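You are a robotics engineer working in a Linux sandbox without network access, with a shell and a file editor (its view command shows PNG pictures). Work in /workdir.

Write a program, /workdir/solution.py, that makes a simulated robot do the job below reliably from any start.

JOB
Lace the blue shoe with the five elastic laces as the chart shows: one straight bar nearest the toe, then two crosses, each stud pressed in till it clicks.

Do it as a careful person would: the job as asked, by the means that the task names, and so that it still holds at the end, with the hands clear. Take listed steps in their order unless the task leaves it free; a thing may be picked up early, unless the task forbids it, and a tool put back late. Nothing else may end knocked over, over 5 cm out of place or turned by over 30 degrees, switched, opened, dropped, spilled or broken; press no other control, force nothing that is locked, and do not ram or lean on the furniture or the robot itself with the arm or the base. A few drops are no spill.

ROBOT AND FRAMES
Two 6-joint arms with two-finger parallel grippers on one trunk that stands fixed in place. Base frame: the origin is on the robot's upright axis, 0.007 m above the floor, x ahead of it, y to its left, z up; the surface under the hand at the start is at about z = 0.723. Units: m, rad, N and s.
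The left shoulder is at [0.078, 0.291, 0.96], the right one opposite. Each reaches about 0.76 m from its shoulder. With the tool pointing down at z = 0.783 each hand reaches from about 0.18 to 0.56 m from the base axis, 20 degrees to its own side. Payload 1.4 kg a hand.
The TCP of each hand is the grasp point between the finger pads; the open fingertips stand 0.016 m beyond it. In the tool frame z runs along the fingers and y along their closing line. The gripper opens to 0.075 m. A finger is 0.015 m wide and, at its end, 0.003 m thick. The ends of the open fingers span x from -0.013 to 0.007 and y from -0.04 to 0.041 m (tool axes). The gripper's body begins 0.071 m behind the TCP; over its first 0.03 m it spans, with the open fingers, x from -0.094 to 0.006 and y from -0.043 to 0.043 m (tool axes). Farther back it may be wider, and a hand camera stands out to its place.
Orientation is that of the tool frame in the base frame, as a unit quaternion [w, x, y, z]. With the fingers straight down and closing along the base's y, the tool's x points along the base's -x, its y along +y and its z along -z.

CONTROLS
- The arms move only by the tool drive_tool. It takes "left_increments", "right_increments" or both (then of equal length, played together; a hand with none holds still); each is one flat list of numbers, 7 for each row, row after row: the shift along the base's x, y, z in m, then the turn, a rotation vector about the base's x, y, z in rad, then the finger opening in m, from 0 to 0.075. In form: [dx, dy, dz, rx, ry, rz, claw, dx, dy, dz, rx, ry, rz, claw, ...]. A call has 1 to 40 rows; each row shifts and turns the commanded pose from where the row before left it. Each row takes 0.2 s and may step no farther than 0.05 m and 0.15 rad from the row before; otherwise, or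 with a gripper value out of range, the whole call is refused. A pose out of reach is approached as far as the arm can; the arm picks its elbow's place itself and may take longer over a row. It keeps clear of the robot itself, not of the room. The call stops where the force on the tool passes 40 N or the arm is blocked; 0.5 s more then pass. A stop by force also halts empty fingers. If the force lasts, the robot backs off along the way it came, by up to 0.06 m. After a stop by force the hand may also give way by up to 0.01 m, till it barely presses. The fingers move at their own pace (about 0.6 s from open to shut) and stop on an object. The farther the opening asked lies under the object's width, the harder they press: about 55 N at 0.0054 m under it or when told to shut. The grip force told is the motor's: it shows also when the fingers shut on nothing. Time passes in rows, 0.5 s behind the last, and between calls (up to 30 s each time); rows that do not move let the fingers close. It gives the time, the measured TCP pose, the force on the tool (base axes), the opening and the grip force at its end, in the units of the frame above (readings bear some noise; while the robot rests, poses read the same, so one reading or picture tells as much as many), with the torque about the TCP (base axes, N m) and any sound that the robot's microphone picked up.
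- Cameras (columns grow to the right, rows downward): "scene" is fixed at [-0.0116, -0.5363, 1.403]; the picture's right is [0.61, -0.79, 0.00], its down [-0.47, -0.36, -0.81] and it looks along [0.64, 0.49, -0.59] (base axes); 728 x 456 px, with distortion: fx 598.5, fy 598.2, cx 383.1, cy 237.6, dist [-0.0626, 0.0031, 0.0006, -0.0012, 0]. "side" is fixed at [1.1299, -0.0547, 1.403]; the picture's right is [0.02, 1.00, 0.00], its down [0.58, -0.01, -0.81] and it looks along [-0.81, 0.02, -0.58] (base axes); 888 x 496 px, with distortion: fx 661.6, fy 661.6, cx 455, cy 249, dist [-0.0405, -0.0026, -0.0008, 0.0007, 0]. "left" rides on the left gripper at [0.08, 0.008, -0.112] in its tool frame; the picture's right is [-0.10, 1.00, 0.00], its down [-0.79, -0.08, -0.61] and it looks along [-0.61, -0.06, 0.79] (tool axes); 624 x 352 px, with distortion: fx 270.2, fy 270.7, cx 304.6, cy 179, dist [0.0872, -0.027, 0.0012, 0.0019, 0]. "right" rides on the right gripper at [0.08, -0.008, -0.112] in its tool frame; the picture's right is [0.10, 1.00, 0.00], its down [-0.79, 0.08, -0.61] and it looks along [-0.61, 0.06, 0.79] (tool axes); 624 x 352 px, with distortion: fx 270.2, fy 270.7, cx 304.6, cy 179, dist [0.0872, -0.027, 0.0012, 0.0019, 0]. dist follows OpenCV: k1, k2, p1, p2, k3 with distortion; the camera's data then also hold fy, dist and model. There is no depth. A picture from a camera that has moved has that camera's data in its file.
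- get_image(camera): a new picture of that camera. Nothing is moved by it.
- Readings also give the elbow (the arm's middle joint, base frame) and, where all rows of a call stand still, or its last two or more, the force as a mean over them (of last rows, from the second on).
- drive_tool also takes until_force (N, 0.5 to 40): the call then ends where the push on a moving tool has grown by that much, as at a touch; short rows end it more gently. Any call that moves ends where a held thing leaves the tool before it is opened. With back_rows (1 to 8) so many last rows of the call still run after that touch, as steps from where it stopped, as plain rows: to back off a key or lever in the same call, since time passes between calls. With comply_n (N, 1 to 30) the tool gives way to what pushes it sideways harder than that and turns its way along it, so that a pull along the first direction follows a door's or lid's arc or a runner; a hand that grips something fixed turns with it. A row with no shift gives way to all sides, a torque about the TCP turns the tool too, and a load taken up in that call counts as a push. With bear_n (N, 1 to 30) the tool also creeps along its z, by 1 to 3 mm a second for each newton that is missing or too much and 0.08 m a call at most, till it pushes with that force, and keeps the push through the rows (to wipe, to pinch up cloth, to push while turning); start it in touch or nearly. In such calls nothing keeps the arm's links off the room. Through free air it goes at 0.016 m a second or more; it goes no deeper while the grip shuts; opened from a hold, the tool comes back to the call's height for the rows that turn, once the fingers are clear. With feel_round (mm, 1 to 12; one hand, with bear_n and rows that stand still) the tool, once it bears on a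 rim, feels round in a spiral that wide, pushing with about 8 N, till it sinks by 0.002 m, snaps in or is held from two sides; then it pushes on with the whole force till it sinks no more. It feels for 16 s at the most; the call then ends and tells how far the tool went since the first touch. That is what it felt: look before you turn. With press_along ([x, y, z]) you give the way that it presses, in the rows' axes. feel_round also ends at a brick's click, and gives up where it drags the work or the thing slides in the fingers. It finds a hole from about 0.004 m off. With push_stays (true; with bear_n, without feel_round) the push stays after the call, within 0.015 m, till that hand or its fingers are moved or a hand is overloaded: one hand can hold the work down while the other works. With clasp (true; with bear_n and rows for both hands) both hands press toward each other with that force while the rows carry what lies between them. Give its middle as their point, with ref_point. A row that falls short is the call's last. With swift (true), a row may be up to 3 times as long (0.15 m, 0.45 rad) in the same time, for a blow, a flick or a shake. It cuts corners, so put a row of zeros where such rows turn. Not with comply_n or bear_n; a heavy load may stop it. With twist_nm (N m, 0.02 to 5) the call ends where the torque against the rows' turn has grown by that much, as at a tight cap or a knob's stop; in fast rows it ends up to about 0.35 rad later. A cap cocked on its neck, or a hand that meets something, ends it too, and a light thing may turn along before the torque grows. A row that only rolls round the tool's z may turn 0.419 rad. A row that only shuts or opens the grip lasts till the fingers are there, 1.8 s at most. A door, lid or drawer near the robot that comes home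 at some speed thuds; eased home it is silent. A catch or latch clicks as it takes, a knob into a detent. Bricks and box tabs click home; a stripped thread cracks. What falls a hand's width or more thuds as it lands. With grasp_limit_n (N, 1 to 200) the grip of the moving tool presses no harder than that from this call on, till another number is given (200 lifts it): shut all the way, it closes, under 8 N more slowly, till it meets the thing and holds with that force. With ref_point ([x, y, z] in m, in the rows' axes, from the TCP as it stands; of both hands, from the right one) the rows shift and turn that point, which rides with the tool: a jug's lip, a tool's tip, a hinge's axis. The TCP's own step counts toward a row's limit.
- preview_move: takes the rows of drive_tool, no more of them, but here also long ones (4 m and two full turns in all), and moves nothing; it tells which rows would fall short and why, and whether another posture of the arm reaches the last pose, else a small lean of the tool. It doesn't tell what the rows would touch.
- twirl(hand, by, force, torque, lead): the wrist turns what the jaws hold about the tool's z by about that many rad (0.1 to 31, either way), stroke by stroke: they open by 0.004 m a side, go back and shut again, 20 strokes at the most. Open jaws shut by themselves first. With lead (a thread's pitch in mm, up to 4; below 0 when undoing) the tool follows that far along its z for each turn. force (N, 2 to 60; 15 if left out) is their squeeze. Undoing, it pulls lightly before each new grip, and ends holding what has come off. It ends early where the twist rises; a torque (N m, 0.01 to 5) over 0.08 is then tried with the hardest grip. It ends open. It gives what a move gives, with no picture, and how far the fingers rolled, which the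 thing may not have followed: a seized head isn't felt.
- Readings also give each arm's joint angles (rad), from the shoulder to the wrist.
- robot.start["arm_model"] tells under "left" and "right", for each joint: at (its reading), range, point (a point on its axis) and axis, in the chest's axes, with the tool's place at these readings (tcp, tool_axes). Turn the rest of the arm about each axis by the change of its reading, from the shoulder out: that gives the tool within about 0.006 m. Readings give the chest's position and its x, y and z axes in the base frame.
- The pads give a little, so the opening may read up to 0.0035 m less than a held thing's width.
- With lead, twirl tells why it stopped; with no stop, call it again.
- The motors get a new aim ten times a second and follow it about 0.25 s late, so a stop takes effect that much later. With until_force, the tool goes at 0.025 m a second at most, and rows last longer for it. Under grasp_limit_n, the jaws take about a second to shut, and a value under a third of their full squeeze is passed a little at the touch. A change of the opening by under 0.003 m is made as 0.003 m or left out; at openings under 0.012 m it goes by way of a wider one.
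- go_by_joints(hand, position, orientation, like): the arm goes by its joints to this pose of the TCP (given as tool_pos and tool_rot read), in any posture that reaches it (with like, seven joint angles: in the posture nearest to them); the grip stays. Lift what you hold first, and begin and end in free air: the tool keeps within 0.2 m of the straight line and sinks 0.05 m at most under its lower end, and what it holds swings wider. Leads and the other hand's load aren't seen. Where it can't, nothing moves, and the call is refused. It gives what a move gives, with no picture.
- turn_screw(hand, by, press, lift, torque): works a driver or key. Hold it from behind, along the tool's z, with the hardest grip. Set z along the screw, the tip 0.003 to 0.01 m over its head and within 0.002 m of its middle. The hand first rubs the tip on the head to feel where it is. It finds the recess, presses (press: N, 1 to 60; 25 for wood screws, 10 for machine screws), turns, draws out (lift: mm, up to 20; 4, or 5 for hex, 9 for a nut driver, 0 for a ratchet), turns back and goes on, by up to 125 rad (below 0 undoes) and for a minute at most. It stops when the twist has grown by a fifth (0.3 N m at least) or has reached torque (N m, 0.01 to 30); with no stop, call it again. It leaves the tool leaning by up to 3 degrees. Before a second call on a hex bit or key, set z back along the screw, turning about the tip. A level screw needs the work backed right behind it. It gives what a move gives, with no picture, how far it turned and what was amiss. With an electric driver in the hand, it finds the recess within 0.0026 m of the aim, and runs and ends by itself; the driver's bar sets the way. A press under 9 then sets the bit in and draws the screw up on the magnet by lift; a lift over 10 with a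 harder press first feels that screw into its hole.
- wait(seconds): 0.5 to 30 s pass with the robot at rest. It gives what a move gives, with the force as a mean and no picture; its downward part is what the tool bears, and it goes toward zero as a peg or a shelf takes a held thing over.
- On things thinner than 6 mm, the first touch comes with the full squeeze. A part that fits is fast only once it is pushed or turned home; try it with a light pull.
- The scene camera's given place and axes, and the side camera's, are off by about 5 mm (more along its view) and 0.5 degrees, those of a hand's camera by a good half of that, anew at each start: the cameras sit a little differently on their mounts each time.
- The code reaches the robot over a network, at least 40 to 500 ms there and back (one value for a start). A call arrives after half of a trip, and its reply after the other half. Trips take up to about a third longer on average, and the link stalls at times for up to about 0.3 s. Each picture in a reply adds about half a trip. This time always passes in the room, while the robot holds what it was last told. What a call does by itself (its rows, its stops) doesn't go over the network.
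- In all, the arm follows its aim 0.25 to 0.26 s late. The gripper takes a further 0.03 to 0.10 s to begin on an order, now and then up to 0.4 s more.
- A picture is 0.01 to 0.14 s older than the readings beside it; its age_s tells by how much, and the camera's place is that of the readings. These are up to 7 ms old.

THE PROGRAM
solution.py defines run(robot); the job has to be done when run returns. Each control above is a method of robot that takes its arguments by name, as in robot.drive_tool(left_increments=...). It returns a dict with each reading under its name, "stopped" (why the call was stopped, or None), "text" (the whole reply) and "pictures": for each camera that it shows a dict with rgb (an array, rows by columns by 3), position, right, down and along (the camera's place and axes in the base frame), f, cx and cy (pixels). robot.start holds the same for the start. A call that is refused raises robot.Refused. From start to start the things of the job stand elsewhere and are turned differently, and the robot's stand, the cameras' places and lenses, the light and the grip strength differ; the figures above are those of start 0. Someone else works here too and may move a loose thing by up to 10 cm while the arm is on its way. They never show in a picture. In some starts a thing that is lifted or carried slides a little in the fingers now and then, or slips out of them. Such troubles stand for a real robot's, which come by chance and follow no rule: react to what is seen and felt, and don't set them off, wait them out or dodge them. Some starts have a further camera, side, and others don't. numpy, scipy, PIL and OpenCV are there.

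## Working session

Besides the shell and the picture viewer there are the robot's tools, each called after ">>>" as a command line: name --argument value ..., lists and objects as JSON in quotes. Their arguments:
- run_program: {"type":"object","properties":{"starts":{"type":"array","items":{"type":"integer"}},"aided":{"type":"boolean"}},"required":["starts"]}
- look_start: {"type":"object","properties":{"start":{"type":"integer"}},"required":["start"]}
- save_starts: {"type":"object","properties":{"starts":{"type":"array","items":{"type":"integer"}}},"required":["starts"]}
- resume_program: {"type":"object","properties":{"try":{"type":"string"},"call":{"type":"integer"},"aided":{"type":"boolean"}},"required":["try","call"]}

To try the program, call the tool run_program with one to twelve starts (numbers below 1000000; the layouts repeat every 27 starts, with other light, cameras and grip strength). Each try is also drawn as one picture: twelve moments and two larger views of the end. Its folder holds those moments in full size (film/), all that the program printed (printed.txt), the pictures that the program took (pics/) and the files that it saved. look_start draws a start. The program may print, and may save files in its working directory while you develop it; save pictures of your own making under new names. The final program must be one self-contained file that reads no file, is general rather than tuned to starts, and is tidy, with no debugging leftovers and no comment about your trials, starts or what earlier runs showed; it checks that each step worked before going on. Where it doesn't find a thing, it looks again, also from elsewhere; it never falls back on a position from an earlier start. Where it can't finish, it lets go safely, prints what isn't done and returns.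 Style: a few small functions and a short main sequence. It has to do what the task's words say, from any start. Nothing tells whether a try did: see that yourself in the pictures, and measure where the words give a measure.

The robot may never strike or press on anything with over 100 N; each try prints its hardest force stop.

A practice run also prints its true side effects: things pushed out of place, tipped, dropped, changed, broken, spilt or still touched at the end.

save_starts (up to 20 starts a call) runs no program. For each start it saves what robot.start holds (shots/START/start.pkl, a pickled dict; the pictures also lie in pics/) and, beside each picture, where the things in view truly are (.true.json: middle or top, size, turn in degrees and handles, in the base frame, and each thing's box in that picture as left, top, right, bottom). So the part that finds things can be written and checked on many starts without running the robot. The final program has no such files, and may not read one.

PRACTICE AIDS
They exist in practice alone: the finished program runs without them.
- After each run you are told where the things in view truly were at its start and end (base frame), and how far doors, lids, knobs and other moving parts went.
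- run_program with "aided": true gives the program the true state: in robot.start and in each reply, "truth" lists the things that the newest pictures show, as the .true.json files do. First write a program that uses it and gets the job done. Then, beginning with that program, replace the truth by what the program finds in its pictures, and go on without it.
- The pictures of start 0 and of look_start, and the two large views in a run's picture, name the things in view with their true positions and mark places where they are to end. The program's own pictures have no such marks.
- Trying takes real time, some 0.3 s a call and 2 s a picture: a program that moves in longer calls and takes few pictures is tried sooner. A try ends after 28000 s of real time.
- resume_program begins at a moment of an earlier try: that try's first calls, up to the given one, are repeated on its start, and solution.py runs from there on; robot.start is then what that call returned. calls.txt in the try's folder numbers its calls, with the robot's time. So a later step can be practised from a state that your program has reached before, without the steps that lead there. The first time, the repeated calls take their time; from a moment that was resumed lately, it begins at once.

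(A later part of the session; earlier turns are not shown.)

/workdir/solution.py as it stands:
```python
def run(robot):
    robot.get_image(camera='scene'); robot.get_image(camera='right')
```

```bash
cd /workdir && cat src/h_skills.py src/i_main.py
```

```text
# ---------------------------------------------------------------- taking studs

def check_held(arm, view=None):
    """Make sure that the stud is between the fingers, and measure how it sits there."""
    if not arm.holding:
        raise Trouble(f"the {arm.side} hand holds no stud")
    view = (view or arm.look()).at(arm.mount)
    across = np.cross(LEFT, SIGHT)
    slides = np.arange(-6, 6, 0.2) * MM
    tries = Pose(arm.held.p * [1, 0, 1] + slides[:, None] * across, axes(arm.held.z * [1, 0, 1], arm.held.x))
    scores = stud_score(tries, [Patch(view, arm.held.p, 0.022)],
                        lambda points: (abs(points[..., 1]) < 4.2 * MM) * (np.arange(54) < 48))
    seen = tries[np.argmax(scores - (slides / 0.015) ** 2)]
    note_draw(view, seen)
    note("held", seen.p * 1e3, seen.z, scores.max(), "moved", (seen.p - arm.held.p) @ across * 1e3)
    note_held(arm, seen)
    arm.held = seen


def close_on(job, arm, stud, grasp, sunk=0):
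    """Bring the open fingers round a stud, correct the aim by looking on the way, and grip it."""
    _, tool, back = plan_reach(job, arm, stud, stud @ grasp.inverse(), sunk)
    around = stud.inverse() @ tool
    note("grasp", grasp.p * 1e3, grasp.z, grasp.x, "reach", _, around.inverse().p[1] * 1e3, back @ tool.R)
    travel(job, arm, tool + 0.035 * back, sunk=sunk)
    for far, within in ((0.013, 3 * MM), (0.005, 1.8 * MM)):
        arm.settle(stud @ around + far * back, within)
        stud = refind(arm.look(), stud)
    arm.settle(stud @ around, 0.9 * MM)
    arm.held = arm.pose.inverse() @ stud
    arm.grip()
    check_held(arm)


def lift(job, arm):
    """Draw a lace straight up till it hangs free, and bring it nearer; the hand leans only as its reach demands."""
    out, leans = unit((arm.pose.p - arm.base) * [1, 1, 0]), np.linspace(-0.5, 0.5, 21)
    for shift in (0.015 * UP, 0.06 * UP, 0.05 * UP + 0.4 * (0.38 - arm.pose.p[0]) * AHEAD):
        tools = pointing(arm.pose(FINGERTIP) + shift, turn(np.outer(leans, np.cross(UP, out))) @ arm.pose.R)
        arm.move(tools[np.argmin(strain(job, arm, tools, arm.width, 3 * MM) + 3 * abs(leans))], norm(shift) / 4)


def let_go(job, arm):
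    if arm.held is not None and job.astray is not None:
        job.astray = arm.pose(FINGERTIP)
    arm.release(max(arm.claw, min(arm.width + 5 * MM, 15 * MM)))
    arm.move(arm.pose + 0.025 * way_back(job, arm), 0.006)


def put_down(job, arm):
    """Lay the held lace on the bare table, drawing it out straight on the way down."""
    place = np.array([0.38, 0, job.holder.p[2] - 0.006])
    out = unit(place - arm.base)
    tool = pointing(place, axes(out - 0.6 * UP, -out))
    travel(job, arm, tool + (0.07 * UP + 0.04 * AHEAD))
    arm.move(tool, 0.008)
    let_go(job, arm)


def take_from_holder(job):
    """Lift the handiest lace out of the holder by one of its studs, with the left hand if it reaches."""
    laces = check_holder(job)
    studs = job.holder @ HOLDER_STUDS[laces]
    tools = studs[:, None] @ GRASPS.inverse()
    costs = np.array([[strain(job, arm, tools[k], OPENING, MM) + extra + norm(studs.p[k] - arm.base)
                       for k in range(len(laces))] for arm, extra in ((job.left, 0), (job.right, 2))])
    costs += 3 * norm(tools.z - unit(0.7 * job.holder.x - UP)) ** 2
    side, k, _ = np.unravel_index(best_of(costs, "at the holder"), costs.shape)
    arm = (job.left, job.right)[side]
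    park(job, job.other(arm))
    arm.claw = OPENING
    close_on(job, arm, studs[k], choose_grasp(job, arm, costs[side, k] - costs.min()), MM)
    job.stock.remove(laces[k])
    job.astray = studs.p[k]
    lift(job, arm)


def find_dangling(job, arm, dangling, tool):
    """The pose of the dangling stud, from two views between which no joint moves but the last."""
    rolls = np.outer(np.linspace(-0.8, 0.8, 17), np.eye(6)[5])
    tools = arm.true_pose(arm.solve(tool + -0.04 * tool.z)[0] + rolls)
    costs = strain(job, arm, tools, arm.claw) + rolls[:, 5] ** 2
    travel(job, arm, tools[best_of(costs[:9] + costs[8:], "to look")])
    views = [arm.look()]
    arm.follow(arm.q + rolls[9:])
    views.append(arm.look())
    near = spots(views, dangling.p + grid(*[np.arange(-0.036, 0.036, 0.0015)] * 3))
    if not near:
        raise Trouble("the dangling stud cannot be made out")
    studs = [fit_stud([view], Pose(near[0], dangling.R), 2 * MM, [0.07, 0.04, 0.03])[0] for view in views]
    places = np.array([stud.p for stud in studs])
    note_draw(views[0], studs[0])
    note_draw(views[1], studs[1])
    note("dangling", (places - dangling.p).ravel() * 1e3, studs[0].z, studs[1].z)
    return Pose(meeting(places, unit(places - [view.pose.p for view in views])), axes(studs[0].z + studs[1].z, UP))


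def hand_over(job):
    """Hold a lace out by one stud with the left hand, and let the right hand take the stud that dangles."""
    left, right = job.left, job.right
    tools = meeting_places(job)[0] @ (GRASPS @ FROM_BELOW).inverse()
    oddness = 2 - GRASPS.z[:, 2] - abs(GRASPS.x[:, 1])
    grasp = choose_grasp(job, right, strain(job, right, tools, OPENING, other=Pose()) + oddness)
    cost, dangling, giving = plan_meeting(job, left.held, grasp)
    note("meeting", cost, dangling.z)
    if cost > 7:
        return put_down(job, left)
    tool = dangling @ (grasp @ FROM_BELOW).inverse()
    travel(job, left, giving)
    check_held(left)
    right.claw = OPENING + 5 * MM
    stud = find_dangling(job, right, dangling, tool)
    note("dangling", (stud.p - dangling.p) * 1e3)
    note_truth(stud.p, 0.08)
    tools = stud @ (GRASPS @ FROM_BELOW).inverse()
    costs = strain(job, right, tools, OPENING) + 0.2 * norm(rotvec(tools.R @ tool.R.T)) ** 2 + oddness
    close_on(job, right, stud, choose_grasp(job, right, costs) @ FROM_BELOW)
    left.release(0.03)
    park(job, left)


def take_loose(job, arm, stud):
    """Grip a stud where it lies and ease it clear; one that may be stuck in the eyelet stays there."""
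    sunk, arm.claw = np.clip(-job.ground(stud(STUD_POINTS)).min(), -2 * MM, 3 * MM), OPENING
    grasp = plan_pickup(job, arm, stud, sunk)
    job.missed.append(stud.R @ grasp.R.T)
    close_on(job, arm, stud, grasp, sunk)
    job.missed, job.stuck = [], job.in_hole(stud)
    if not job.stuck:
        ways = 0.01 * sphere(200)
        arm.move(arm.pose + ways[np.argmax(job.clearance(stud.p + ways) + 0.5 * ways @ (UP - 0.5 * stud.z))], 0.005)


def take_from_shoe(job):
    """Pick up the free stud of the lace whose other stud is in the shoe."""
    anchor = EYELETS.p[PARTNERS[job.to_do[0]]]
    likely = job.shoe(anchor * [[1, -1.5, 1], [1, 0, 1], [1, 2, 0]])
    take_loose(job, job.right, find_loose(job, job.right, likely, resting_places(job, job.shoe(anchor), 0.072)))


def take_astray(job):
    """Pick up a lace that is neither in the holder nor fast in the shoe, if possible by a stud at the next eyelet."""
    arm, place = job.right, job.hole(-0.7 * PEG_TIP)
    try:
        stud = find_loose(job, arm, [place, place] if job.regrips else [], resting_places(job, place, 0.015))
    except Trouble:
        arm, place = find_dropped(job)
        stud = find_loose(job, arm, [place, place], resting_places(job, place, 0.03))
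    take_loose(job, arm, stud)
    if not job.stuck:
        lift(job, arm)


# ---------------------------------------------------------------- pressing studs in

def pressing(arm, tools, forces):
    """Joint commands that make the held stud's tip push with these forces in these tool poses."""
    q = arm.solve(tools)[0]
    loads = np.c_[forces, np.cross(tools.R @ arm.held(PEG_TIP), forces)]
    return q + loads @ arm.jacobian(q[0] + arm.offset) / STIFFNESS


def press_in(job):
    """Press the held stud home from where it stands, harder and rocking it if need be; tells whether it has clicked.

    The push is aimed at the sole, so that it cannot tip the shoe.
    """
    arm = job.right
    stud, arm.clicked = arm.pose @ arm.held, False
    local = job.shoe.inverse() @ stud
    on_sole = local.p - local.z * (local.p[2] + SOLE_BELOW_SHOE) / local.z[2]
    way = unit(job.shoe(on_sole.clip([-1, -0.024, -1], [1, 0.024, 1])) - stud.p)
    stages = np.array([(0, 6), (0, 16), (0, 24), (0, 31), (0, 37), (0.12, 36), (-0.12, 36), (0.22, 36), (-0.22, 36)])
    with suppress(Trouble):
        for before, stage in zip(stages, stages[1:]):
            leans, forces = np.linspace(before, stage, 8).T[..., None]
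            tools = Pose(stud(PEG_TIP), turn(leans * arm.pose.y) @ stud.R) @ Pose(-PEG_TIP) @ arm.held.inverse()
            arm.drive(pressing(arm, tools, forces * way))
            gone = (stud.inverse() @ arm.pose @ arm.held)(PEG_TIP) - PEG_TIP
            note("pressed", stage, gone * 1e3)
            note_peg(job)
            if arm.clicked or norm(gone - 5 * MM * UP) > 9 * MM:
                break
        arm.drive(np.linspace(arm.command, arm.q, 6)[1:])
    return arm.clicked


def lay_across(job, stud):
    """Lower a lace beyond the far row of eyelets; drawn across from there, its free stud tips up onto its peg."""
    arm, (x, y, _) = job.right, EYELETS.p[job.to_do[0]]
    across, heelward = -np.sign(y) * job.shoe.y, min(0.022, 0.074 - x)
    place = stud.p - 0.014 * stud.z + 0.052 * across + 0.03 * UP + heelward * (job.shoe.x + 0.5 * UP)
    leans = np.linspace(0.2, 1, 5)
    studs = Pose(place, axes(leans[:, None] * job.shoe.x - UP, across + (0.3 + 22 * heelward) * job.shoe.x))
    tools = studs @ arm.held.inverse()
    costs = strain(job, arm, tools, arm.width) + strain(job, arm, tools + 0.05 * UP, arm.width) + leans / 2
    tool = tools[costs.argmin()] if costs.min() < 6 else Pose(place, stud.R) @ arm.held.inverse()
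    note("lay", costs)
    travel(job, arm, tool + 0.05 * UP)
    arm.move(tool, 0.012)


def lay_anew(job):
    """Bring a stud that is badly held to just beyond its eyelet, as nearly upright as the hand allows."""
    arm, turns = job.right, np.vstack([angle * sphere(150) for angle in np.arange(0.4, 3, 0.4)])
    studs = Pose(MM * np.array([-8, 0, -10]), turn(turns))
    tools = job.hole @ studs @ arm.held.inverse()
    costs = strain(job, arm, tools, 15 * MM) + 0.5 * (2 - studs.z @ UP - studs.x @ AHEAD)
    travel(job, arm, tools[best_of(costs, "to lay the stud down")], 0.008)


def hover(job, stud):
    """Hold the stud short of this pose, where it leaves its eyelet in sight."""
    tool = stud @ job.right.held.inverse() + -0.015 * stud.z
    aside = tool.R @ np.cross(SIGHT, LEFT)
    travel(job, job.right, tool + np.clip(0.0135 + 0.02 * stud.z @ aside, 0, 0.013) * aside, 0.008, 2 * MM)


def aim(job, stud):
    """Look at the held stud and the eyelets; gives the tool pose that has the peg's tip at the mouth of the next."""
    arm = job.right
    view = arm.look()
    check_held(arm, view)
    found = find_eyelets(view, job.shoe, job.to_do, 10)
    shoe = realign(view, job.shoe, EYELETS.p, found, [2 * MM, 2 * MM, MM, 0.005])
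    note("aim", job.to_do[0], sorted(found), (shoe.p - job.shoe.p) * 1e3, "cost", *np.insert(np.array(plan_seat(job, arm.held)[::2], object), 1, "home"), "turn", rotvec(job.hole.R.T @ stud.R) / DEG, "stuck" * int(job.stuck))
    note_peg(job)
    return Pose(shoe(EYELETS.p[job.to_do[0]]), stud.R) @ Pose(-PEG_TIP) @ arm.held.inverse()


def insert(job):
    """Bring the held stud into the next eyelet; tells whether it has clicked."""
    arm = job.right
    cost, stud, home = plan_seat(job, arm.held)
    if cost > 5:
        if job.tethered and not job.stuck:
            lay_anew(job)
        raise Trouble("the stud cannot be brought to its eyelet in this grip")
    if not job.stuck:
        if not job.tethered:
            lay_across(job, stud)
        hover(job, stud)
    tool = aim(job, stud)
    if not job.stuck:
        arm.settle(tool + -0.004 * job.hole.z, 1.2 * MM)
    job.stuck = True
    arm.move(tool + 0.006 * job.hole.z, 0.002, free=False)
    note("entered", (arm.pose(FINGERTIP) - tool(FINGERTIP)) @ job.hole.R * 1e3)
    note_peg(job)
    return home and press_in(job)


def seat(job):
    """Press the stud in the right hand into the next eyelet; if it will not go in, give it up for a new grip."""
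    job.regrips += 1
    try:
        if insert(job):
            job.seated, job.astray, job.regrips = job.seated + job.to_do[:1], None, 0
    except Trouble as trouble:
        print(f"Taking a new grip: {trouble}.")
        note_trouble(job)
        if job.right.holding and not job.tethered and not job.stuck:
            lift(job, job.right)
            return put_down(job, job.right)
    note_truth(job.right.pose(FINGERTIP), 0.012)
    job.stuck = False
    let_go(job, job.right)
    check_shoe(job)


# ---------------------------------------------------------------- the job

def advance(job):
    """Take the next step that brings a stud into the next eyelet."""
    if job.right.holding:
        seat(job)
    elif job.left.holding:
        hand_over(job)
    elif job.tethered:
        take_from_shoe(job)
    elif job.astray is not None:
        take_astray(job)
    else:
        take_from_holder(job)


def withdraw(job):
    """Take the empty hands out of the way."""
    for arm in (job.left, job.right):
        arm.read(job.robot.wait(seconds=0.5))
        if not arm.holding:
            for step in (let_go, park):
                with suppress(Trouble, job.robot.Refused):
                    step(job, arm)


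def give_up(job, trouble):
    print(f"Not done: {len(job.to_do)} of the 10 studs are not in the shoe, because {trouble}.")
    for arm in (job.left, job.right):
        with suppress(Trouble, job.robot.Refused):
            if arm.holding:
                (let_go if job.tethered else put_down)(job, arm)


def lace(job):
    """Fill the eyelets one by one; each lace begins on the side that is farther from the right arm."""
    if job.shoe.inverse()(job.right.base)[1] < 0:
        job.order = ((LACING + 5) % 10).tolist()
    for _ in range(90):
        note_state(job)
        try:
            advance(job)
        except (Trouble, job.robot.Refused) as trouble:
            print(f"Trying again: {trouble}.")
            note_trouble(job)
            withdraw(job)
        if not job.to_do:
            return
    raise Trouble("too many steps went wrong")


def run(robot):
    job = Job(robot)
    note_resume(job)
    try:
        find_work(job)
        survey_holder(job)
        survey_shoe(job)
        lace(job)
        print("All ten studs have clicked home.")
    except (Trouble, robot.Refused) as trouble:
        give_up(job, trouble)
    withdraw(job)
```

```bash
cd /workdir && cat src/c_shoe.py src/g_survey.py
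```

```text
# ---------------------------------------------------------------- the studs and the shoe

# Stud frame: origin in the middle of the head, z along the peg, x along the cord.
HEAD_RADIUS, HEAD_HALF, BEVEL = 6 * MM, 5.3 * MM, 0.8 * MM
PEG_RADIUS, PEG_TIP = 1.9 * MM, np.array([0, 0, 11]) * MM
CORD_RADIUS, CORD_LEVEL, LACE_LENGTH = 1.7 * MM, 2.5 * MM, 62 * MM
HEAD_POINTS = np.vstack([circle(HEAD_RADIUS, 12) + UP * z for z in (-HEAD_HALF, 0, HEAD_HALF)])
STUD_POINTS = np.r_[HEAD_POINTS, [PEG_TIP]]

# Shoe frame: origin at the root of the tongue, x toward the heel, z up. Eyelets 0 to 4 run
# from the toe to the heel on the side of -y, and 5 to 9 face them.
EYELET_PLACES = MM * np.array([(8.77, 21.75, 12.45), (24.21, 21.60, 20.68), (39.48, 21.23, 29.20),
                               (54.80, 20.31, 37.47), (71.70, 21.65, 39.99)])
EYELET_NORMALS = np.array([(-0.43, 0.12, 0.89), (-0.48, 0.20, 0.85), (-0.48, 0.30, 0.83),
                           (-0.37, 0.50, 0.79), (-0.26, 0.70, 0.66)])
EYELET_PLACES, EYELET_NORMALS = (np.r_[half * [1, -1, 1], half] for half in (EYELET_PLACES, EYELET_NORMALS))

# The chart: a bar 0-5, a cross 2-6 and 1-7, a cross 4-8 and 3-9.
LACING = np.array([0, 5, 2, 6, 1, 7, 4, 8, 3, 9])
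PARTNERS = [5, 7, 6, 9, 8, 0, 2, 1, 4, 3]
EYELETS = Pose(EYELET_PLACES, axes(-EYELET_NORMALS, EYELET_PLACES[PARTNERS] - EYELET_PLACES))
SEATED_STUDS = EYELETS @ Pose(-UP * HEAD_HALF)
RING_RADIUS = 4.4 * MM
INSTEP = np.array([42, 0, 27]) * MM
THROAT = 22 * MM
SOLE_BELOW_SHOE, TABLE_BELOW_SHOE = 58 * MM, 79 * MM

# The upper: at each x, its distance from a line 25 mm under the origin, every 10 degrees from the top down.
UPPER_X = MM * np.array([-78, -62, -40, -20, 0, 10, 25, 40, 55, 70, 85, 100, 130, 175, 200])
UPPER_RADIUS = MM * np.array([
    [1, 1, 1, 1, 2, 2, 3, 4, 5, 8],
    [20, 20, 20, 21, 22, 24, 25, 27, 29, 30],
    [28, 29, 30, 31, 32, 35, 37, 38, 39, 40],
    [32, 33, 34, 35, 37, 40, 42, 44, 44, 44],
    [36, 36, 38, 39, 41, 44, 46, 47, 47, 46],
    [40, 41, 42, 44, 45, 46, 47, 47, 47, 46],
    [49, 49, 50, 51, 51, 50, 48, 47, 47, 46],
    [57, 58, 58, 57, 55, 51, 48, 46, 45, 44],
    [67, 67, 65, 60, 56, 51, 48, 45, 42, 41],
    [75, 74, 68, 61, 55, 51, 47, 44, 42, 40],
    [85, 85, 73, 62, 54, 49, 46, 43, 40, 39],
    [83, 85, 79, 64, 53, 47, 44, 41, 38, 37],
    [79, 81, 80, 70, 53, 47, 42, 38, 36, 34],
    [95, 95, 85, 66, 53, 47, 41, 37, 34, 32],
    [1, 1, 1, 1, 2, 2, 3, 4, 5, 8]])
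UPPER_STEEPNESS = np.sqrt(1 + np.gradient(UPPER_RADIUS, UPPER_X, axis=0).clip(-1, 1) ** 2
                          + np.gradient(np.log(UPPER_RADIUS), 10 * DEG, axis=1).clip(-2, 0.5) ** 2)


def shoe_distance(points, throat):
    """Distance of points (shoe frame) from the shoe, with a throat this wide, and from the board that holds it."""
    x, y, z = np.moveaxis(points, -1, 0)
    where = [np.interp(x, UPPER_X, range(len(UPPER_X))), np.arctan2(abs(y), z + 0.025) / (10 * DEG)]
    radius, steepness = (map_coordinates(table, where, order=1, mode="nearest")
                         for table in (UPPER_RADIUS, UPPER_STEEPNESS))
    beyond = x - x.clip(UPPER_X[0], UPPER_X[-1])
    upper = (np.sqrt(y ** 2 + (z + 0.025) ** 2 + beyond ** 2) - radius) / steepness
    board = np.maximum.reduce([z + 0.038, abs(y) - 0.085, abs(x - 0.06) - 0.18])
    over_tongue = np.maximum(0.88 * (z - 0.53 * x), z - 0.039)
    flare = np.interp(x, [0.066, 0.09], [1, 2])
    in_throat = np.minimum.reduce([flare * throat / 2 - abs(y), over_tongue, x - 0.004, 0.15 - x])
    return np.minimum(np.maximum(upper, in_throat), board)


def facing(view, shoe, eyelets, least):
    placed = shoe @ EYELETS
    return [e for e in eyelets if unit(placed.p[e] - view.pose.p) @ placed.z[e] > least]


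def ring_candidates(view, shoe, eyelets, span):
    """Bright rings within `span` pixels of where each eyelet is expected: (number, column, row)."""
    pad = span + 40
    image = np.pad(blur(np.log(view.rgb[..., :2].min(-1) + 15), 0.5), pad, mode="edge")
    found = []
    for e in facing(view, shoe, eyelets, 0.35):
        eyelet = shoe @ EYELETS[e]
        middle = view.project(eyelet.p)
        if (middle < 0).any() or (middle > view.rgb.shape[1::-1]).any():
            continue
        ring, cloth = (np.array([image[v - span:v + span + 1, u - span:u + span + 1]
                                 for u, v in view.project(eyelet(circle(r, 12))).round().astype(int) + pad])
                       for r in (3.5 * MM, 5.8 * MM))
        score = blur(np.sort(np.minimum(ring - cloth, 0.7), axis=0)[:10].mean(0), 0.8)
        peaks = np.argwhere((score == cv2.dilate(score, np.ones((7, 7)))) & (score > 0.22))
        found += [(e, *(middle + peak[::-1] - span)) for peak in peaks]
    return found


def ring_centre(view, eyelet, pixel):
    """The centre of a ring to a fraction of a pixel, or None where its rim is not clear."""
    rim = view.project(eyelet(circle(RING_RADIUS, 24))) - view.project(eyelet.p)
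    normals = unit((np.roll(rim, -1, 0) - np.roll(rim, 1, 0))[:, ::-1] * [1, -1])
    normals *= np.sign(dot(normals, rim))[:, None]
    left, top = np.maximum(pixel.astype(int) - 20, 0)
    patch = view.rgb[top:top + 41, left:left + 41]
    if min(patch.shape[:2]) < 10:
        return None
    pixel = pixel - (left, top)
    for span in (2, 1.3):
        seen, slope = edges(-patch[..., 0], pixel + rim, normals, span)
        outside = pixel + rim + 2 * normals
        clear = (slope > 6) & (sample(patch[..., 2], outside) > 1.2 * sample(patch[..., 0], outside))
        if clear.sum() < 16:
            return None
        A, b = np.c_[normals, np.ones(24)][clear], dot(seen - pixel - rim, normals)[clear]
        change = np.linalg.lstsq(A, b, rcond=None)[0]
        pixel = pixel + change[:2]
    return pixel + (left, top) if np.std(A @ change - b) < 0.45 else None


def agreeing(marks, expected, span):
    """Of marks (number, column, row), those that are off their expected pixels in the same way: {number: pixel}."""
    if not marks:
        return {}
    number, pixel = np.array(marks)[:, 0].astype(int), np.array(marks)[:, 1:]
    shift = pixel - expected[number]
    apart = norm(shift[:, None] - shift) / (2.5 + span / 6)
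    best = (np.exp(-apart ** 2).sum(1) - 0.5 * norm(shift) / span).argmax()
    return {int(number[k]): pixel[k] for k in np.argsort(-apart[best]) if apart[best, k] < 1.3}


def find_eyelets(view, shoe, eyelets, span):
    """The eyelets that show near their expected places: {number: pixel}."""
    rough = agreeing(ring_candidates(view, shoe, eyelets, span), view.project(shoe(EYELETS.p)), span)
    found = {e: ring_centre(view, shoe @ EYELETS[e], pixel) for e, pixel in rough.items()}
    return {e: pixel for e, pixel in found.items() if pixel is not None}


# ---------------------------------------------------------------- measuring the work

ARM_ERRORS = [0.002, 0.012, 0.009, 0.045, 0.025, 0.04] + [0.5 * MM] * 3 + [0.004] * 3 + [0.003, 0.005]


def calibrate_arm(arm, thing, marks, sightings):
    """Fit the arm's errors and a level thing's pose to sightings of its marks: (view, {mark: pixel})."""
    def misses(x):
        arm.set_errors(x[4:])
        cameras = arm.true_pose(np.array([view.q for view, _ in sightings])) @ arm.mount
        points = slid(thing, x[:4])(marks)
        return np.vstack([view.at(cameras[k]).project(points[list(found)]) - list(found.values())
                          for k, (view, found) in enumerate(sightings)])

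    x = fit(lambda x: misses(x) / 2.5, [0.05, 0.05, 0.03, 0.3] + ARM_ERRORS)
    note("calibrated", arm.side, x * 1e3, len(misses(x)), np.median(norm(misses(x))))
    return slid(thing, x[:4]), np.median(norm(misses(x)))


def park(job, arm):
    out = turn(UP * 0.15 * arm.sign) @ AHEAD
    travel(job, arm, Pose(arm.base + 0.29 * out - 0.02 * UP, axes(0.45 * out - UP, -out)))
    arm.anchor()


def find_work(job):
    """Find the shoe and the holder roughly, and set both hand cameras right."""
    views = [View(picture) for picture in job.robot.start["pictures"].values()]
    job.shoe, _ = find_thing(views, shoe_looks(), TABLE_ABOUT + TABLE_BELOW_SHOE)
    job.holder, _ = find_thing(views, holder_looks(job.stock), TABLE_ABOUT + TABLE_BELOW_HOLDER)
    for arm in (job.left, job.right):
        park(job, arm)
    for arm in (job.left, job.right):
        for aside in (0.05, 0, 0.1, -0.05):
            bare = np.array([0.38, -arm.sign * aside, TABLE_ABOUT])
            if calibrate_camera(arm, peek(job, arm, bare, 0.6 * unit(bare - arm.base) - UP, 0.09)):
                break
        else:
            raise Trouble(f"the {arm.side} camera does not show its fingers clearly")
        park(job, arm)


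def survey_shoe(job):
    """Look at the eyelets from all sides, which gives both the shoe's pose and the right arm's errors."""
    arm, sightings, miss = job.right, [], np.inf
    ways = [(0.7, 0, 0), (0.5, -0.5, 0), (1.2, -0.6, 0.5), (2.2, 0, 0), (1.2, 0.6, -0.5), (0.7, 0.6, 0.2),
            (0.4, 0.6, 1.2), (0.1, 0, 0.6), (1.8, 0.8, 0.6), (1.8, -0.8, -0.6), (0.3, 0.5, -1), (0.4, -0.6, -1.2)]
    for ahead, aside, roll in ways * 2:
        view = peek(job, arm, job.shoe(INSTEP), job.shoe.R @ [ahead, aside, -1], 0.05 if sightings else 0.085, roll)
        found = find_eyelets(view, job.shoe, range(10), 22 if sightings else 60)
        note("survey", sorted(found))
        if len(found) >= 4 and (sightings or {0, 4} <= {e % 5 for e in found}):
            sightings.append((view, found))
            job.shoe, miss = calibrate_arm(arm, job.shoe, EYELETS.p, sightings)
        if len(sightings) >= len(ways) and miss < 1:
            return
    raise Trouble("the eyelets cannot be made out")


def holder_view(job, arm, steep=1, aside=0, roll=0, gap=0.11):
    """A picture of the holder, aimed at its far edge so that the fingers hide none of it."""
    out = unit((job.holder.p - arm.base) * [1, 1, 0])
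    return peek(job, arm, job.holder.p + 0.05 * out, out + aside * np.cross(UP, out) - steep * UP, gap, roll)


def survey_holder(job):
    """Look at the laces from several sides, which gives both the holder's pose and the left arm's errors."""
    arm, sightings = job.left, []
    for steep, aside, roll in [(0.8, 0, 0), (0.8, -0.5, 0.5), (0.45, 0, 0), (0.8, 0.5, -0.5), (1.3, 0, 0)]:
        view = holder_view(job, arm, steep, aside, roll, 0.11 if sightings else 0.15)
        if not sightings:
            job.holder, _ = find_thing([view], holder_looks(job.stock), job.holder.p[2])
        found = find_heads(view, job.holder, list(range(10)), 22)
        note("survey", sorted(found))
        if len(found) >= 5:
            sightings.append((view, found))
            job.holder, _ = calibrate_arm(arm, job.holder, HOLDER_STUDS.p, sightings)
    park(job, arm)


def find_again(job, view, thing, looks):
    """Where a thing that has been moved stands now, from this view and that of the scene camera."""
    scene = View(job.robot.get_image(camera="scene")["pictures"]["scene"])
    return find_thing([view, scene], looks, thing.p[2], 0.1 * MM)[0]


def check_holder(job):
    """See where the holder stands now; gives the laces in it that show."""
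    for steep in (0.6, 0.9, 0.45, 0.7):
        view = holder_view(job, job.left if job.holder.p[1] > -0.17 else job.right, steep)
        found = find_heads(view, job.holder, job.stock + [k + 5 for k in job.stock], 22)
        holder = realign(view, job.holder, HOLDER_STUDS.p, found, [0.02, 0.02, 0.2 * MM, 0.2])
        note("holder", holder.p * 1e3, sorted(found), job.stock)
        if len(found) > 1.3 * len(job.stock):
            job.holder = holder
            return [k for k in job.stock if k in found]
        job.holder = find_again(job, view, job.holder, holder_looks(job.stock))
    raise Trouble("the laces in the holder cannot be made out")


def align_shoe(job, view, shoe, span):
    """The shoe slid to where a picture shows its empty eyelets and seated studs, and those of each that show."""
    rings, heads = find_eyelets(view, shoe, range(10), span), {}
    for e in set(job.seated) - set(rings):
        with suppress(Trouble):
            heads[10 + e] = view.project(refind(view, shoe @ SEATED_STUDS[e], 0.4).p)
    marks = np.r_[EYELETS.p, SEATED_STUDS.p]
    return realign(view, shoe, marks, rings | heads, [0.01, 0.01, 0.1 * MM, 0.03]), rings, heads


def check_shoe(job):
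    """See where the shoe stands now, and make sure that no eyelet that has clicked is empty."""
    job.right.claw = 0.075
    for ahead, span in [(0.6, 14), (0.9, 25), (0.5, 25), (0.7, 25)]:
        view = peek(job, job.right, job.shoe(INSTEP), job.shoe.R @ [ahead, 0, -1], 0.045)
        shoe, rings, heads = align_shoe(job, view, align_shoe(job, view, job.shoe, span)[0], 8)
        if len(rings) + len(heads) >= 6:
            break
        if span > 14:
            job.shoe = find_again(job, view, job.shoe, shoe_looks())
    else:
        raise Trouble("the shoe cannot be made out")
    note("shoe", sorted(rings), sorted(heads), job.shoe.R.T @ (shoe(INSTEP) - job.shoe(INSTEP)) * 1e3, rotvec(shoe.R @ job.shoe.R.T)[2] / DEG, norm(view.project(shoe(np.r_[EYELETS.p, SEATED_STUDS.p][list(rings | heads)])) - list((rings | heads).values())))
    job.shoe = shoe
    if set(rings) & set(job.seated):
        job.seated, job.astray = [e for e in job.seated if e not in rings], job.shoe(INSTEP)
        raise Trouble("a stud has come out again")


def resting_places(job, near, reach):
    """Places within reach of a point where a loose stud's head may lie."""
    places = near + grid(*[np.linspace(-reach, reach, 90)] * 3)
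    places = places[norm(places - near) < reach]
    places = places[abs(job.ground(places) - 0.009) < 0.011]
    return places[job.clearance(places) > np.minimum(job.ground(places) - MM, 3 * MM)]


def open_views(job, arm, place):
    """Three pictures of a place, from different sides on which it shows apart from the seated studs."""
    ways, views = sphere(300), []
    apart = job.from_studs(place + np.arange(-0.04, 0.02, 0.003)[:, None, None] * ways).min(0)
    merit = (np.minimum(apart / (7 * MM), 1) + 2 * np.minimum(job.ground(place - 0.03 * ways) / 0.02, 1)
             + ways @ unit(place - arm.base - 0.3 * UP))
    for _ in range(3):
        way = ways[merit.argmax()]
        views.append(peek(job, arm, place, way, 0.025))
        merit[ways @ way > 0.8] = -np.inf
    return views


def find_loose(job, arm, targets, places):
    """The pose of a stud that lies at one of these places, from views of all its sides, aimed at each target in turn."""
    arm.claw = 0.075
    for target, tilt in zip(targets, (1, 0.7, 1.3)):
        views = [peek(job, arm, target, job.shoe.R @ [ahead, aside, -tilt], 0.035)
                 for ahead, aside in [(0.4, 0), (0.6, 1.3), (2, 0), (0.6, -1.3)]]
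        for place in spots(views, places, job.studs()(HEAD_POINTS)):
            clear = [view for view in views if job.in_sight(view, place)]
            stud, score = find_stud(clear if len(clear) > 1 else views, place)
            if 0.5 < score < 0.87 and job.from_studs(stud.p) > 4.5 * MM:
                note("doubtful", score, len(clear))
                note_stud(stud)
                clear += open_views(job, arm, stud.p)
                stud, score = find_stud(clear, stud.p)
            note("loose", job.shoe.inverse()(stud.p) * 1e3, stud.z @ job.shoe.R, stud.x @ job.shoe.R, score)
            if score > 0.7 and job.from_studs(stud.p) > 4.5 * MM:
                note_loose(clear, stud)
                return stud
    raise Trouble("the loose stud cannot be made out")


def find_dropped(job):
    """Look in ever wider circles for a lace that has slipped from a hand: the nearer arm and a stud's place."""
    for aside in [0, *circle(0.1, 5), *circle(0.2, 9)]:
        level = job.holder.p[2] + 0.03
        near = np.clip(job.astray + aside, [0.28, -0.55, level], [job.holder.p[0] - 0.03, 0.55, level])
        arm = job.left if near[1] > -0.08 else job.right
        park(job, job.other(arm))
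        arm.claw = 0.015
        view = peek(job, arm, near, unit(near - arm.base) - 0.5 * UP, 0.12)
        found = spots([view], resting_places(job, near, 0.14), job.studs()(HEAD_POINTS), 0.45)
        if found:
            return arm, found[0]
    raise Trouble("the dropped lace is nowhere to be seen")
```

```bash
cd /workdir && cat dev/hooks.py dev/mk.sh dev/b.sh; python dev/pr.py 43:42; dev/b.sh 43:42 "STATE|aim|entered|pressed|PEG|held|grasp|Try|Taking" 200 | sed -n 1,200p | tail -90
```

```text
# ================================================================ development hooks
import pickle, sys, time, contextlib, traceback
np.set_printoptions(precision=2, suppress=True, linewidth=220)
LOG = []; MOV = []; STATE = {}; OUT = [sys.stdout]; CALLS = [0]; TRUTH = [None]
def note(*a):
    print(*[round(float(x), 3) if isinstance(x, (float, np.floating)) else x for x in a], file=OUT[0], flush=True)
def note_move(arm):
    r = arm.reply
    extra = [l for l in r['text'].split('\n') if not l.startswith(('left_', 'right_', 'chest', 'time')) and 'joints allow' not in l]
    if r.get('truth'): TRUTH[0] = r['truth']
    note(f"  [{CALLS[0]}] {arm.side[0]} t={r['time']} lag", ((arm.command - arm.q) * 1e3).round().astype(int), 'F', r[arm.side + '_force'], 'w', arm.width, r[arm.side + '_gripper_force'], r['stopped'] or '', extra or '')
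    MOV.append(dict(call=CALLS[0], side=arm.side, q=arm.q, command=arm.command, t=r['time'], lag=arm.lag.copy(), f=r[arm.side + '_force'], tq=r[arm.side + '_ft_torque']))
def note_view(arm, view):
    LOG[-1].update(tag=sys._getframe(2).f_code.co_name + '<' + sys._getframe(3).f_code.co_name, q=arm.q, tool=(arm.pose.p, arm.pose.R), mount=(arm.mount.p, arm.mount.R), width=arm.width)
    view.index = len(LOG) - 1
def note_draw(view, stud):
    if hasattr(view, 'index') and LOG: LOG[view.index].setdefault('draw', []).append((view.pose.p, view.pose.R, stud.p, stud.R))
def note_state(job):
    STATE[CALLS[0]] = dump_state(job); note('==== STATE', CALLS[0], 'seated', job.seated)
    if job.regrips > globals().get('MAX_REGRIPS', 5): raise RuntimeError('enough regrips')
def enc(v):
    if isinstance(v, Pose): return ('Pose', v.p, v.R)
    if isinstance(v, Arm): return ('Arm', {k: enc(x) for k, x in vars(v).items() if k in ('offset', 'stand', 'hand', 'lag', 'mount', 'claw', 'command', 'held', 'q', 'glimpses')})
    return copy.deepcopy(v)
def dump_state(job): return {k: enc(v) for k, v in vars(job).items() if k != 'robot'}
def load_state(job, st):
    for k, v in st.items():
        if isinstance(v, tuple) and len(v) and isinstance(v[0], str) and v[0] == 'Arm': load_state(getattr(job, k), v[1])
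        else: setattr(job, k, Pose(v[1], v[2]) if isinstance(v, tuple) and len(v) and isinstance(v[0], str) and v[0] == 'Pose' else v)
def note_truth(near, radius=0.03):
    for t in TRUTH[0] or []:
        if 'stud' in t['name'] and norm(np.subtract(t['centre'], near)) < radius: note('   TRUE', t['centre'], 'yaw', t['yaw'], 'tilt', t['tilt'])
class Spy:
    def __init__(s, robot): s._r = robot; s.start = robot.start; s.Refused = robot.Refused; TRUTH[0] = robot.start.get('truth')
    def __getattr__(s, name):
        def call(**kw):
            try: r = getattr(s._r, name)(**kw)
            except s.Refused as e: note('REFUSED', name, e, str(kw)[:900]); raise
            CALLS[0] += 1
            if r.get('truth'): TRUTH[0] = r['truth']
            if name == 'get_image':
                p = dict(r['pictures'][kw['camera']]); p['rgb'] = cv2.imencode('.png', p['rgb'], [cv2.IMWRITE_PNG_COMPRESSION, 1])[1]
                LOG.append(dict(call=CALLS[0], cam=kw['camera'], pic=p, truth=r.get('truth'), tag=''))
            return r
        return call
_run = run
def run(robot):
    OUT[0] = open('out.txt', 'w')
    try: _run(Spy(robot))
    except Exception: note(traceback.format_exc()); print(traceback.format_exc()[-150:])
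    finally: pickle.dump(dict(log=LOG, mov=MOV, state=STATE), open('log.pkl', 'wb'))
def note_resume(job):
    if 'SAVED' in globals():
        load_state(job, SAVED)
        for k in ('find_work', 'survey_holder', 'survey_shoe'): globals()[k] = lambda job: None
        if 'right_tool_pos' in job.robot.start: job.left.read(job.robot.start); job.right.read(job.robot.start)
def true_stud(near):
    S = [t for t in TRUTH[0] or [] if 'stud' in t['name'] and norm(np.subtract(t['centre'], near)) < 0.02]
    return min(S, key=lambda t: norm(np.subtract(t['centre'], near))) if S else None
def note_stud(stud, frame=None):
    t = true_stud(stud.p)
    if t: note('   ERR true-believed', (t['centre'] - stud(3 * MM * UP)) @ (frame or stud).R * 1e3, 'tilt', t['tilt'], 'vs', round(np.arccos(-stud.z[2]) / DEG))
def note_held(arm, held): note_stud(arm.pose @ held, arm.pose)
TROUBLES = [0]
def note_trouble(job):
    TROUBLES[0] += 1
    note('!!!! TROUBLE', sys.exc_info()[1], '<'.join(f.name for f in traceback.extract_tb(sys.exc_info()[2])[::-1]))
    if TROUBLES[0] > globals().get('MAX_TROUBLES', 5): raise RuntimeError('enough')

def note_loose(views, stud):
    for view in views: note_draw(view, stud)
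    note_stud(stud)
def true_shoe():
    for t in TRUTH[0] or []:
        if 'tongue' in t['name']: STATE['shoe'] = (t['pivot'], t['axis'])
    if 'shoe' not in STATE: return None
    p, a = STATE['shoe']; y = -unit(a); x = unit(np.cross(y, UP))
    return Pose(p, np.stack([x, y, np.cross(x, y)], -1))
def note_peg(job):
    shoe, t = true_shoe(), true_stud(job.right.pose(FINGERTIP + 3 * MM * UP))
    if shoe is None or not t: return
    hole = shoe @ EYELETS[job.to_do[0]]
    mine = (job.shoe @ EYELETS[job.to_do[0]]).inverse() @ job.right.pose @ job.right.held if job.right.held is not None else Pose()
    note('   PEG true', hole.inverse()(np.array(t['centre'])) * 1e3 + [0, 0, 8], 'mine', mine(3 * MM * UP) * 1e3 + [0, 0, 8], 'tilt', t['tilt'], 'of', round(np.arccos(-hole.z[2]) / DEG), 'yaw', t['yaw'], 'of', round(np.arctan2(-hole.x[1], -hole.x[0]) / DEG), 'shoe', (shoe.p * 1e3).round(), 'w', job.right.width)
#!/bin/bash
cd /workdir; cat src/*.py "$@" dev/hooks.py > solution.py; python -c "import ast;ast.parse(open('solution.py').read())"
#!/bin/bash
# brief: b.sh run:start [regex] [width]
r=$(printf %03d ${1%%:*}); s=''; [[ $1 == *:* ]] && s=start${1##*:}
grep -E "${2:-^====|^!!!!|^loose|best to pick|REGRIP|^holder|stopped|thud|Error}" /workdir/runs/${r}_*$s/out.txt | cut -c1-${3:-150}
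42 e0* d(0 0 0) th0 z15 sc0.3 E(0 -1 1.2) T(0 0 1) |0 0 1 SNAP |0 -1 4
42 e5* d(0 -1 0) th-19 z17 sc0.4 SNAP E(0 1 3.7) T(0 -1 3) |0 1 1 |1 2 2 |1 3 3 |1 6 6++++ shoe(2 0)
42 e5 d(0 -1 0) th0 z15 sc0.3 E(0 1 4.6) T(1 1 4) |0 0 1 |0 1 2 |0 0 3 |0 0 3++++
42 e5 d(-1 0 0) th0 z16 sc0.3 E(1 0 4.3) T(0 0 4) |0 0 1 |0 0 2 |0 1 3 |0 1 3++++
42 e5 d(0 1 0) th0 z15 sc0.3 E(1 0 4.3) T(0 0 4) |0 1 1 |-1 1 2 |-1 1 3 |-1 3 4++++
42 e5 d(0 0 0) th0 z15 sc0.3 E(1 1 3.7) T(0 0 4) |-1 0 2 |-1 1 2 |-1 1 3 |-1 3 5++++
42 e5 d(0 0 0) th0 z16 sc0.3 E(1 0 4.6) T(0 0 4) |-1 1 1 |-1 1 2 |-1 1 3 |-1 3 5++++
pressed [ 0. 24.] [-0.15  0.49  1.97]
   PEG true [-0.07  0.48  3.79] mine [0.98 1.44 6.31] tilt 27 of 27 yaw -180.0 of 78 shoe [ 399. -383.  815.] w 0.01
pressed [ 0. 31.] [0.11 0.67 2.61]
   PEG true [-0.07  0.48  3.79] mine [1.23 1.63 6.95] tilt 27 of 27 yaw -180.0 of 78 shoe [ 399. -383.  815.] w 0.01
pressed [ 0. 37.] [0.03 0.81 3.28]
   PEG true [-0.07  0.48  3.79] mine [1.17 1.76 7.63] tilt 27 of 27 yaw -180.0 of 78 shoe [ 399. -383.  815.] w 0.01
pressed [ 0.12 36.  ] [-0.08  1.13  3.37]
   PEG true [-0.28 -0.41  4.19] mine [0.88 1.22 7.76] tilt 22 of 27 yaw 179.0 of 78 shoe [ 399. -383.  815.] w 0.01
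pressed [-0.12 36.  ] [-0.34 -1.45  3.87]
   PEG true [-0.07  0.48  3.79] mine [0.92 0.46 8.28] tilt 27 of 27 yaw 178.0 of 78 shoe [ 399. -383.  815.] w 0.01
pressed [ 0.22 36.  ] [1.03 2.2  4.06]
   PEG true [-0.28 -0.41  4.19] mine [1.79 1.44 8.59] tilt 19 of 27 yaw 173.0 of 78 shoe [ 399. -383.  815.] w 0.01
pressed [-0.22 36.  ] [-1.   -2.62  5.76]
   PEG true [-0.07  0.48  3.79] mine [ 0.53  0.17 10.33] tilt 28 of 27 yaw 172.0 of 78 shoe [ 399. -383.  815.] w 0.01
==== STATE 213 seated [0]
grasp [ 1.   0.  15.7] [0. 0. 1.] [ 0.71 -0.71  0.  ] reach 0.034 -0.0 [ 0.  0. -1.]
held [ 0.98  0.   14.89] [0. 0. 1.] 0.323 moved -1.2
==== STATE 230 seated [0]
held [ 0.98  0.   14.89] [0. 0. 1.] 0.322 moved 0.0
aim 5 [1, 2, 3, 4, 8, 9] [ 0.42  0.54 -0.02] cost 0.018 home True turn [0. 0. 0.] stuck
   PEG true [-0.07  0.48  3.79] mine [-0.14 -0.06  4.54] tilt 25 of 27 yaw 171.0 of 78 shoe [ 399. -383.  815.] w 0.01
entered [1.4  0.29 4.27]
   PEG true [-0.07  0.48  3.79] mine [0.81 0.02 4.34] tilt 25 of 27 yaw -180.0 of 78 shoe [ 399. -383.  815.] w 0.01
pressed [ 0. 16.] [-0.4   0.61  1.16]
   PEG true [-0.07  0.48  3.79] mine [0.42 0.62 5.5 ] tilt 25 of 27 yaw -180.0 of 78 shoe [ 399. -383.  815.] w 0.01
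pressed [ 0. 24.] [-0.92  0.93  2.15]
   PEG true [-0.07  0.48  3.79] mine [-0.08  0.94  6.5 ] tilt 26 of 27 yaw 180.0 of 78 shoe [ 399. -383.  815.] w 0.01
pressed [ 0. 31.] [-0.8   1.38  2.98]
   PEG true [-0.07  0.48  3.79] mine [0.05 1.39 7.33] tilt 26 of 27 yaw 180.0 of 78 shoe [ 399. -383.  815.] w 0.01
pressed [ 0. 37.] [-1.23  2.83  4.46]
   PEG true [-0.07  0.48  3.79] mine [-0.37  2.79  8.81] tilt 26 of 27 yaw 179.0 of 78 shoe [ 399. -383.  815.] w 0.01
pressed [ 0.12 36.  ] [-0.52  2.01  4.32]
   PEG true [-0.28 -0.41  4.19] mine [-0.32  1.36  8.73] tilt 25 of 27 yaw 176.0 of 78 shoe [ 399. -383.  815.] w 0.01
pressed [-0.12 36.  ] [-2.13 -0.36  4.95]
   PEG true [-0.39  0.03  5.09] mine [-0.67  0.33  9.36] tilt 26 of 27 yaw 173.0 of 78 shoe [ 399. -383.  815.] w 0.01
pressed [ 0.22 36.  ] [1.03 3.54 5.66]
   PEG true [-0.28 -0.41  4.19] mine [ 0.62  2.31 10.2 ] tilt 24 of 27 yaw 170.0 of 78 shoe [ 399. -383.  815.] w 0.01
pressed [-0.22 36.  ] [-2.75  0.    6.39]
   PEG true [0.9  0.34 3.97] mine [-0.59  1.28 10.95] tilt 31 of 27 yaw 168.0 of 78 shoe [ 399. -383.  815.] w 0.01
==== STATE 246 seated [0]
grasp [ 1.   0.  15.7] [0. 0. 1.] [ 0.71 -0.71  0.  ] reach 0.033 0.0 [ 0.  0. -1.]
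held [ 0.34  0.   15.34] [0. 0. 1.] 0.317 moved -0.4
==== STATE 264 seated [0]
held [ 0.51  0.   15.44] [0. 0. 1.] 0.326 moved 0.2
aim 5 [1, 2, 3, 4] [0.18 0.22 0.06] cost 0.012 home True turn [0. 0. 0.] stuck
   PEG true [-0.07  0.48  3.79] mine [0.24 0.2  3.49] tilt 23 of 27 yaw 162.0 of 78 shoe [ 399. -383.  815.] w 0.01
entered [0.88 0.51 3.68]
   PEG true [-0.07  0.48  3.79] mine [0.65 0.37 3.65] tilt 25 of 27 yaw -175.0 of 78 shoe [ 399. -383.  815.] w 0.01
pressed [ 0. 16.] [-0.55  0.21  1.76]
   PEG true [-0.07  0.48  3.79] mine [0.13 0.58 5.41] tilt 25 of 27 yaw -175.0 of 78 shoe [ 399. -383.  815.] w 0.01
pressed [ 0. 24.] [-0.61  0.79  2.33]
   PEG true [-0.34 -0.21  4.09] mine [0.08 1.16 5.98] tilt 25 of 27 yaw -175.0 of 77 shoe [ 399. -383.  815.] w 0.01
pressed [ 0. 31.] [-0.53  0.94  3.14]
   PEG true [-0.34 -0.21  4.09] mine [0.16 1.31 6.79] tilt 26 of 27 yaw -175.0 of 77 shoe [ 399. -383.  815.] w 0.01
pressed [ 0. 37.] [-0.68  2.75  5.13]
   PEG true [-0.34 -0.21  4.09] mine [0.02 3.07 8.78] tilt 26 of 27 yaw -175.0 of 77 shoe [ 399. -383.  815.] w 0.01
pressed [ 0.12 36.  ] [-0.49  1.86  4.5 ]
   PEG true [-0.34 -0.21  4.09] mine [-0.44  1.55  8.21] tilt 26 of 27 yaw -176.0 of 77 shoe [ 399. -383.  815.] w 0.01
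pressed [-0.12 36.  ] [-2.2  -0.82  4.67]
   PEG true [-0.45  0.23  4.98] mine [-0.9   0.22  8.38] tilt 27 of 27 yaw -175.0 of 77 shoe [ 399. -383.  815.] w 0.01
pressed [ 0.22 36.  ] [0.88 3.19 5.27]
   PEG true [-0.34 -0.21  4.09] mine [0.28 2.28 9.13] tilt 25 of 27 yaw -179.0 of 77 shoe [ 399. -383.  815.] w 0.01
pressed [-0.22 36.  ] [-3.26 -1.46  6.29]
   PEG true [-0.34 -0.21  4.09] mine [-1.26  0.23 10.17] tilt 27 of 27 yaw 178.0 of 77 shoe [ 399. -383.  815.] w 0.01
==== STATE 280 seated [0]
grasp [ 1.   0.  15.7] [0. 0. 1.] [ 0.71 -0.71  0.  ] reach 0.034 -0.0 [-0. -0. -1.]
held [ 1.02  0.   15.84] [0. 0. 1.] 0.337 moved -0.6
==== STATE 300 seated [0]
held [ 1.02  0.   15.84] [0. 0. 1.] 0.32 moved 0.0
aim 5 [1, 2, 3, 4, 7, 8, 9] [ 0.25 -0.38 -0.07] cost 0.023 home True turn [0. 0. 0.] stuck
   PEG true [-0.34 -0.21  4.09] mine [0.42 0.01 4.87] tilt 25 of 27 yaw -178.0 of 77 shoe [ 399. -383.  815.] w 0.01
entered [0.68 0.42 4.61]
   PEG true [-0.34 -0.21  4.09] mine [1.01 0.19 4.84] tilt 26 of 27 yaw -174.0 of 77 shoe [ 399. -383.  815.] w 0.01
pressed [ 0. 16.] [-1.    0.72  1.12]
   PEG true [-0.34 -0.21  4.09] mine [0.03 0.91 5.96] tilt 26 of 27 yaw -174.0 of 77 shoe [ 399. -383.  815.] w 0.01
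pressed [ 0. 24.] [-0.91  0.97  1.97]
   PEG true [-0.34 -0.21  4.09] mine [0.13 1.15 6.82] tilt 26 of 27 yaw -174.0 of 77 shoe [ 399. -383.  815.] w 0.01
pressed [ 0. 31.] [-0.99  1.36  2.97]
   PEG true [-0.34 -0.21  4.09] mine [0.05 1.53 7.82] tilt 26 of 27 yaw -174.0 of 77 shoe [ 399. -383.  815.] w 0.01
pressed [ 0. 37.] [-1.14  2.82  4.53]
   PEG true [-0.34 -0.21  4.09] mine [-0.1   2.95  9.37] tilt 27 of 27 yaw -174.0 of 77 shoe [ 399. -383.  815.] w 0.01
pressed [ 0.12 36.  ] [-0.91  1.95  4.18]
   PEG true [-0.45  0.23  4.98] mine [-0.5   1.5   9.08] tilt 26 of 27 yaw -175.0 of 77 shoe [ 399. -383.  815.] w 0.01
pressed [-0.12 36.  ] [-2.39 -0.27  4.67]
   PEG true [-0.45  0.23  4.98] mine [-0.76  0.58  9.58] tilt 26 of 27 yaw -175.0 of 77 shoe [ 399. -383.  815.] w 0.01
pressed [ 0.22 36.  ] [0.72 3.36 4.9 ]
   PEG true [-0.34 -0.21  4.09] mine [0.5  2.27 9.95] tilt 25 of 27 yaw -177.0 of 77 shoe [ 399. -383.  815.] w 0.01
pressed [-0.22 36.  ] [-3.99 -1.    6.33]
   PEG true [-0.34 -0.21  4.09] mine [-1.65  0.48 11.4 ] tilt 27 of 27 yaw -178.0 of 77 shoe [ 399. -383.  815.] w 0.01
==== STATE 316 seated [0]
```

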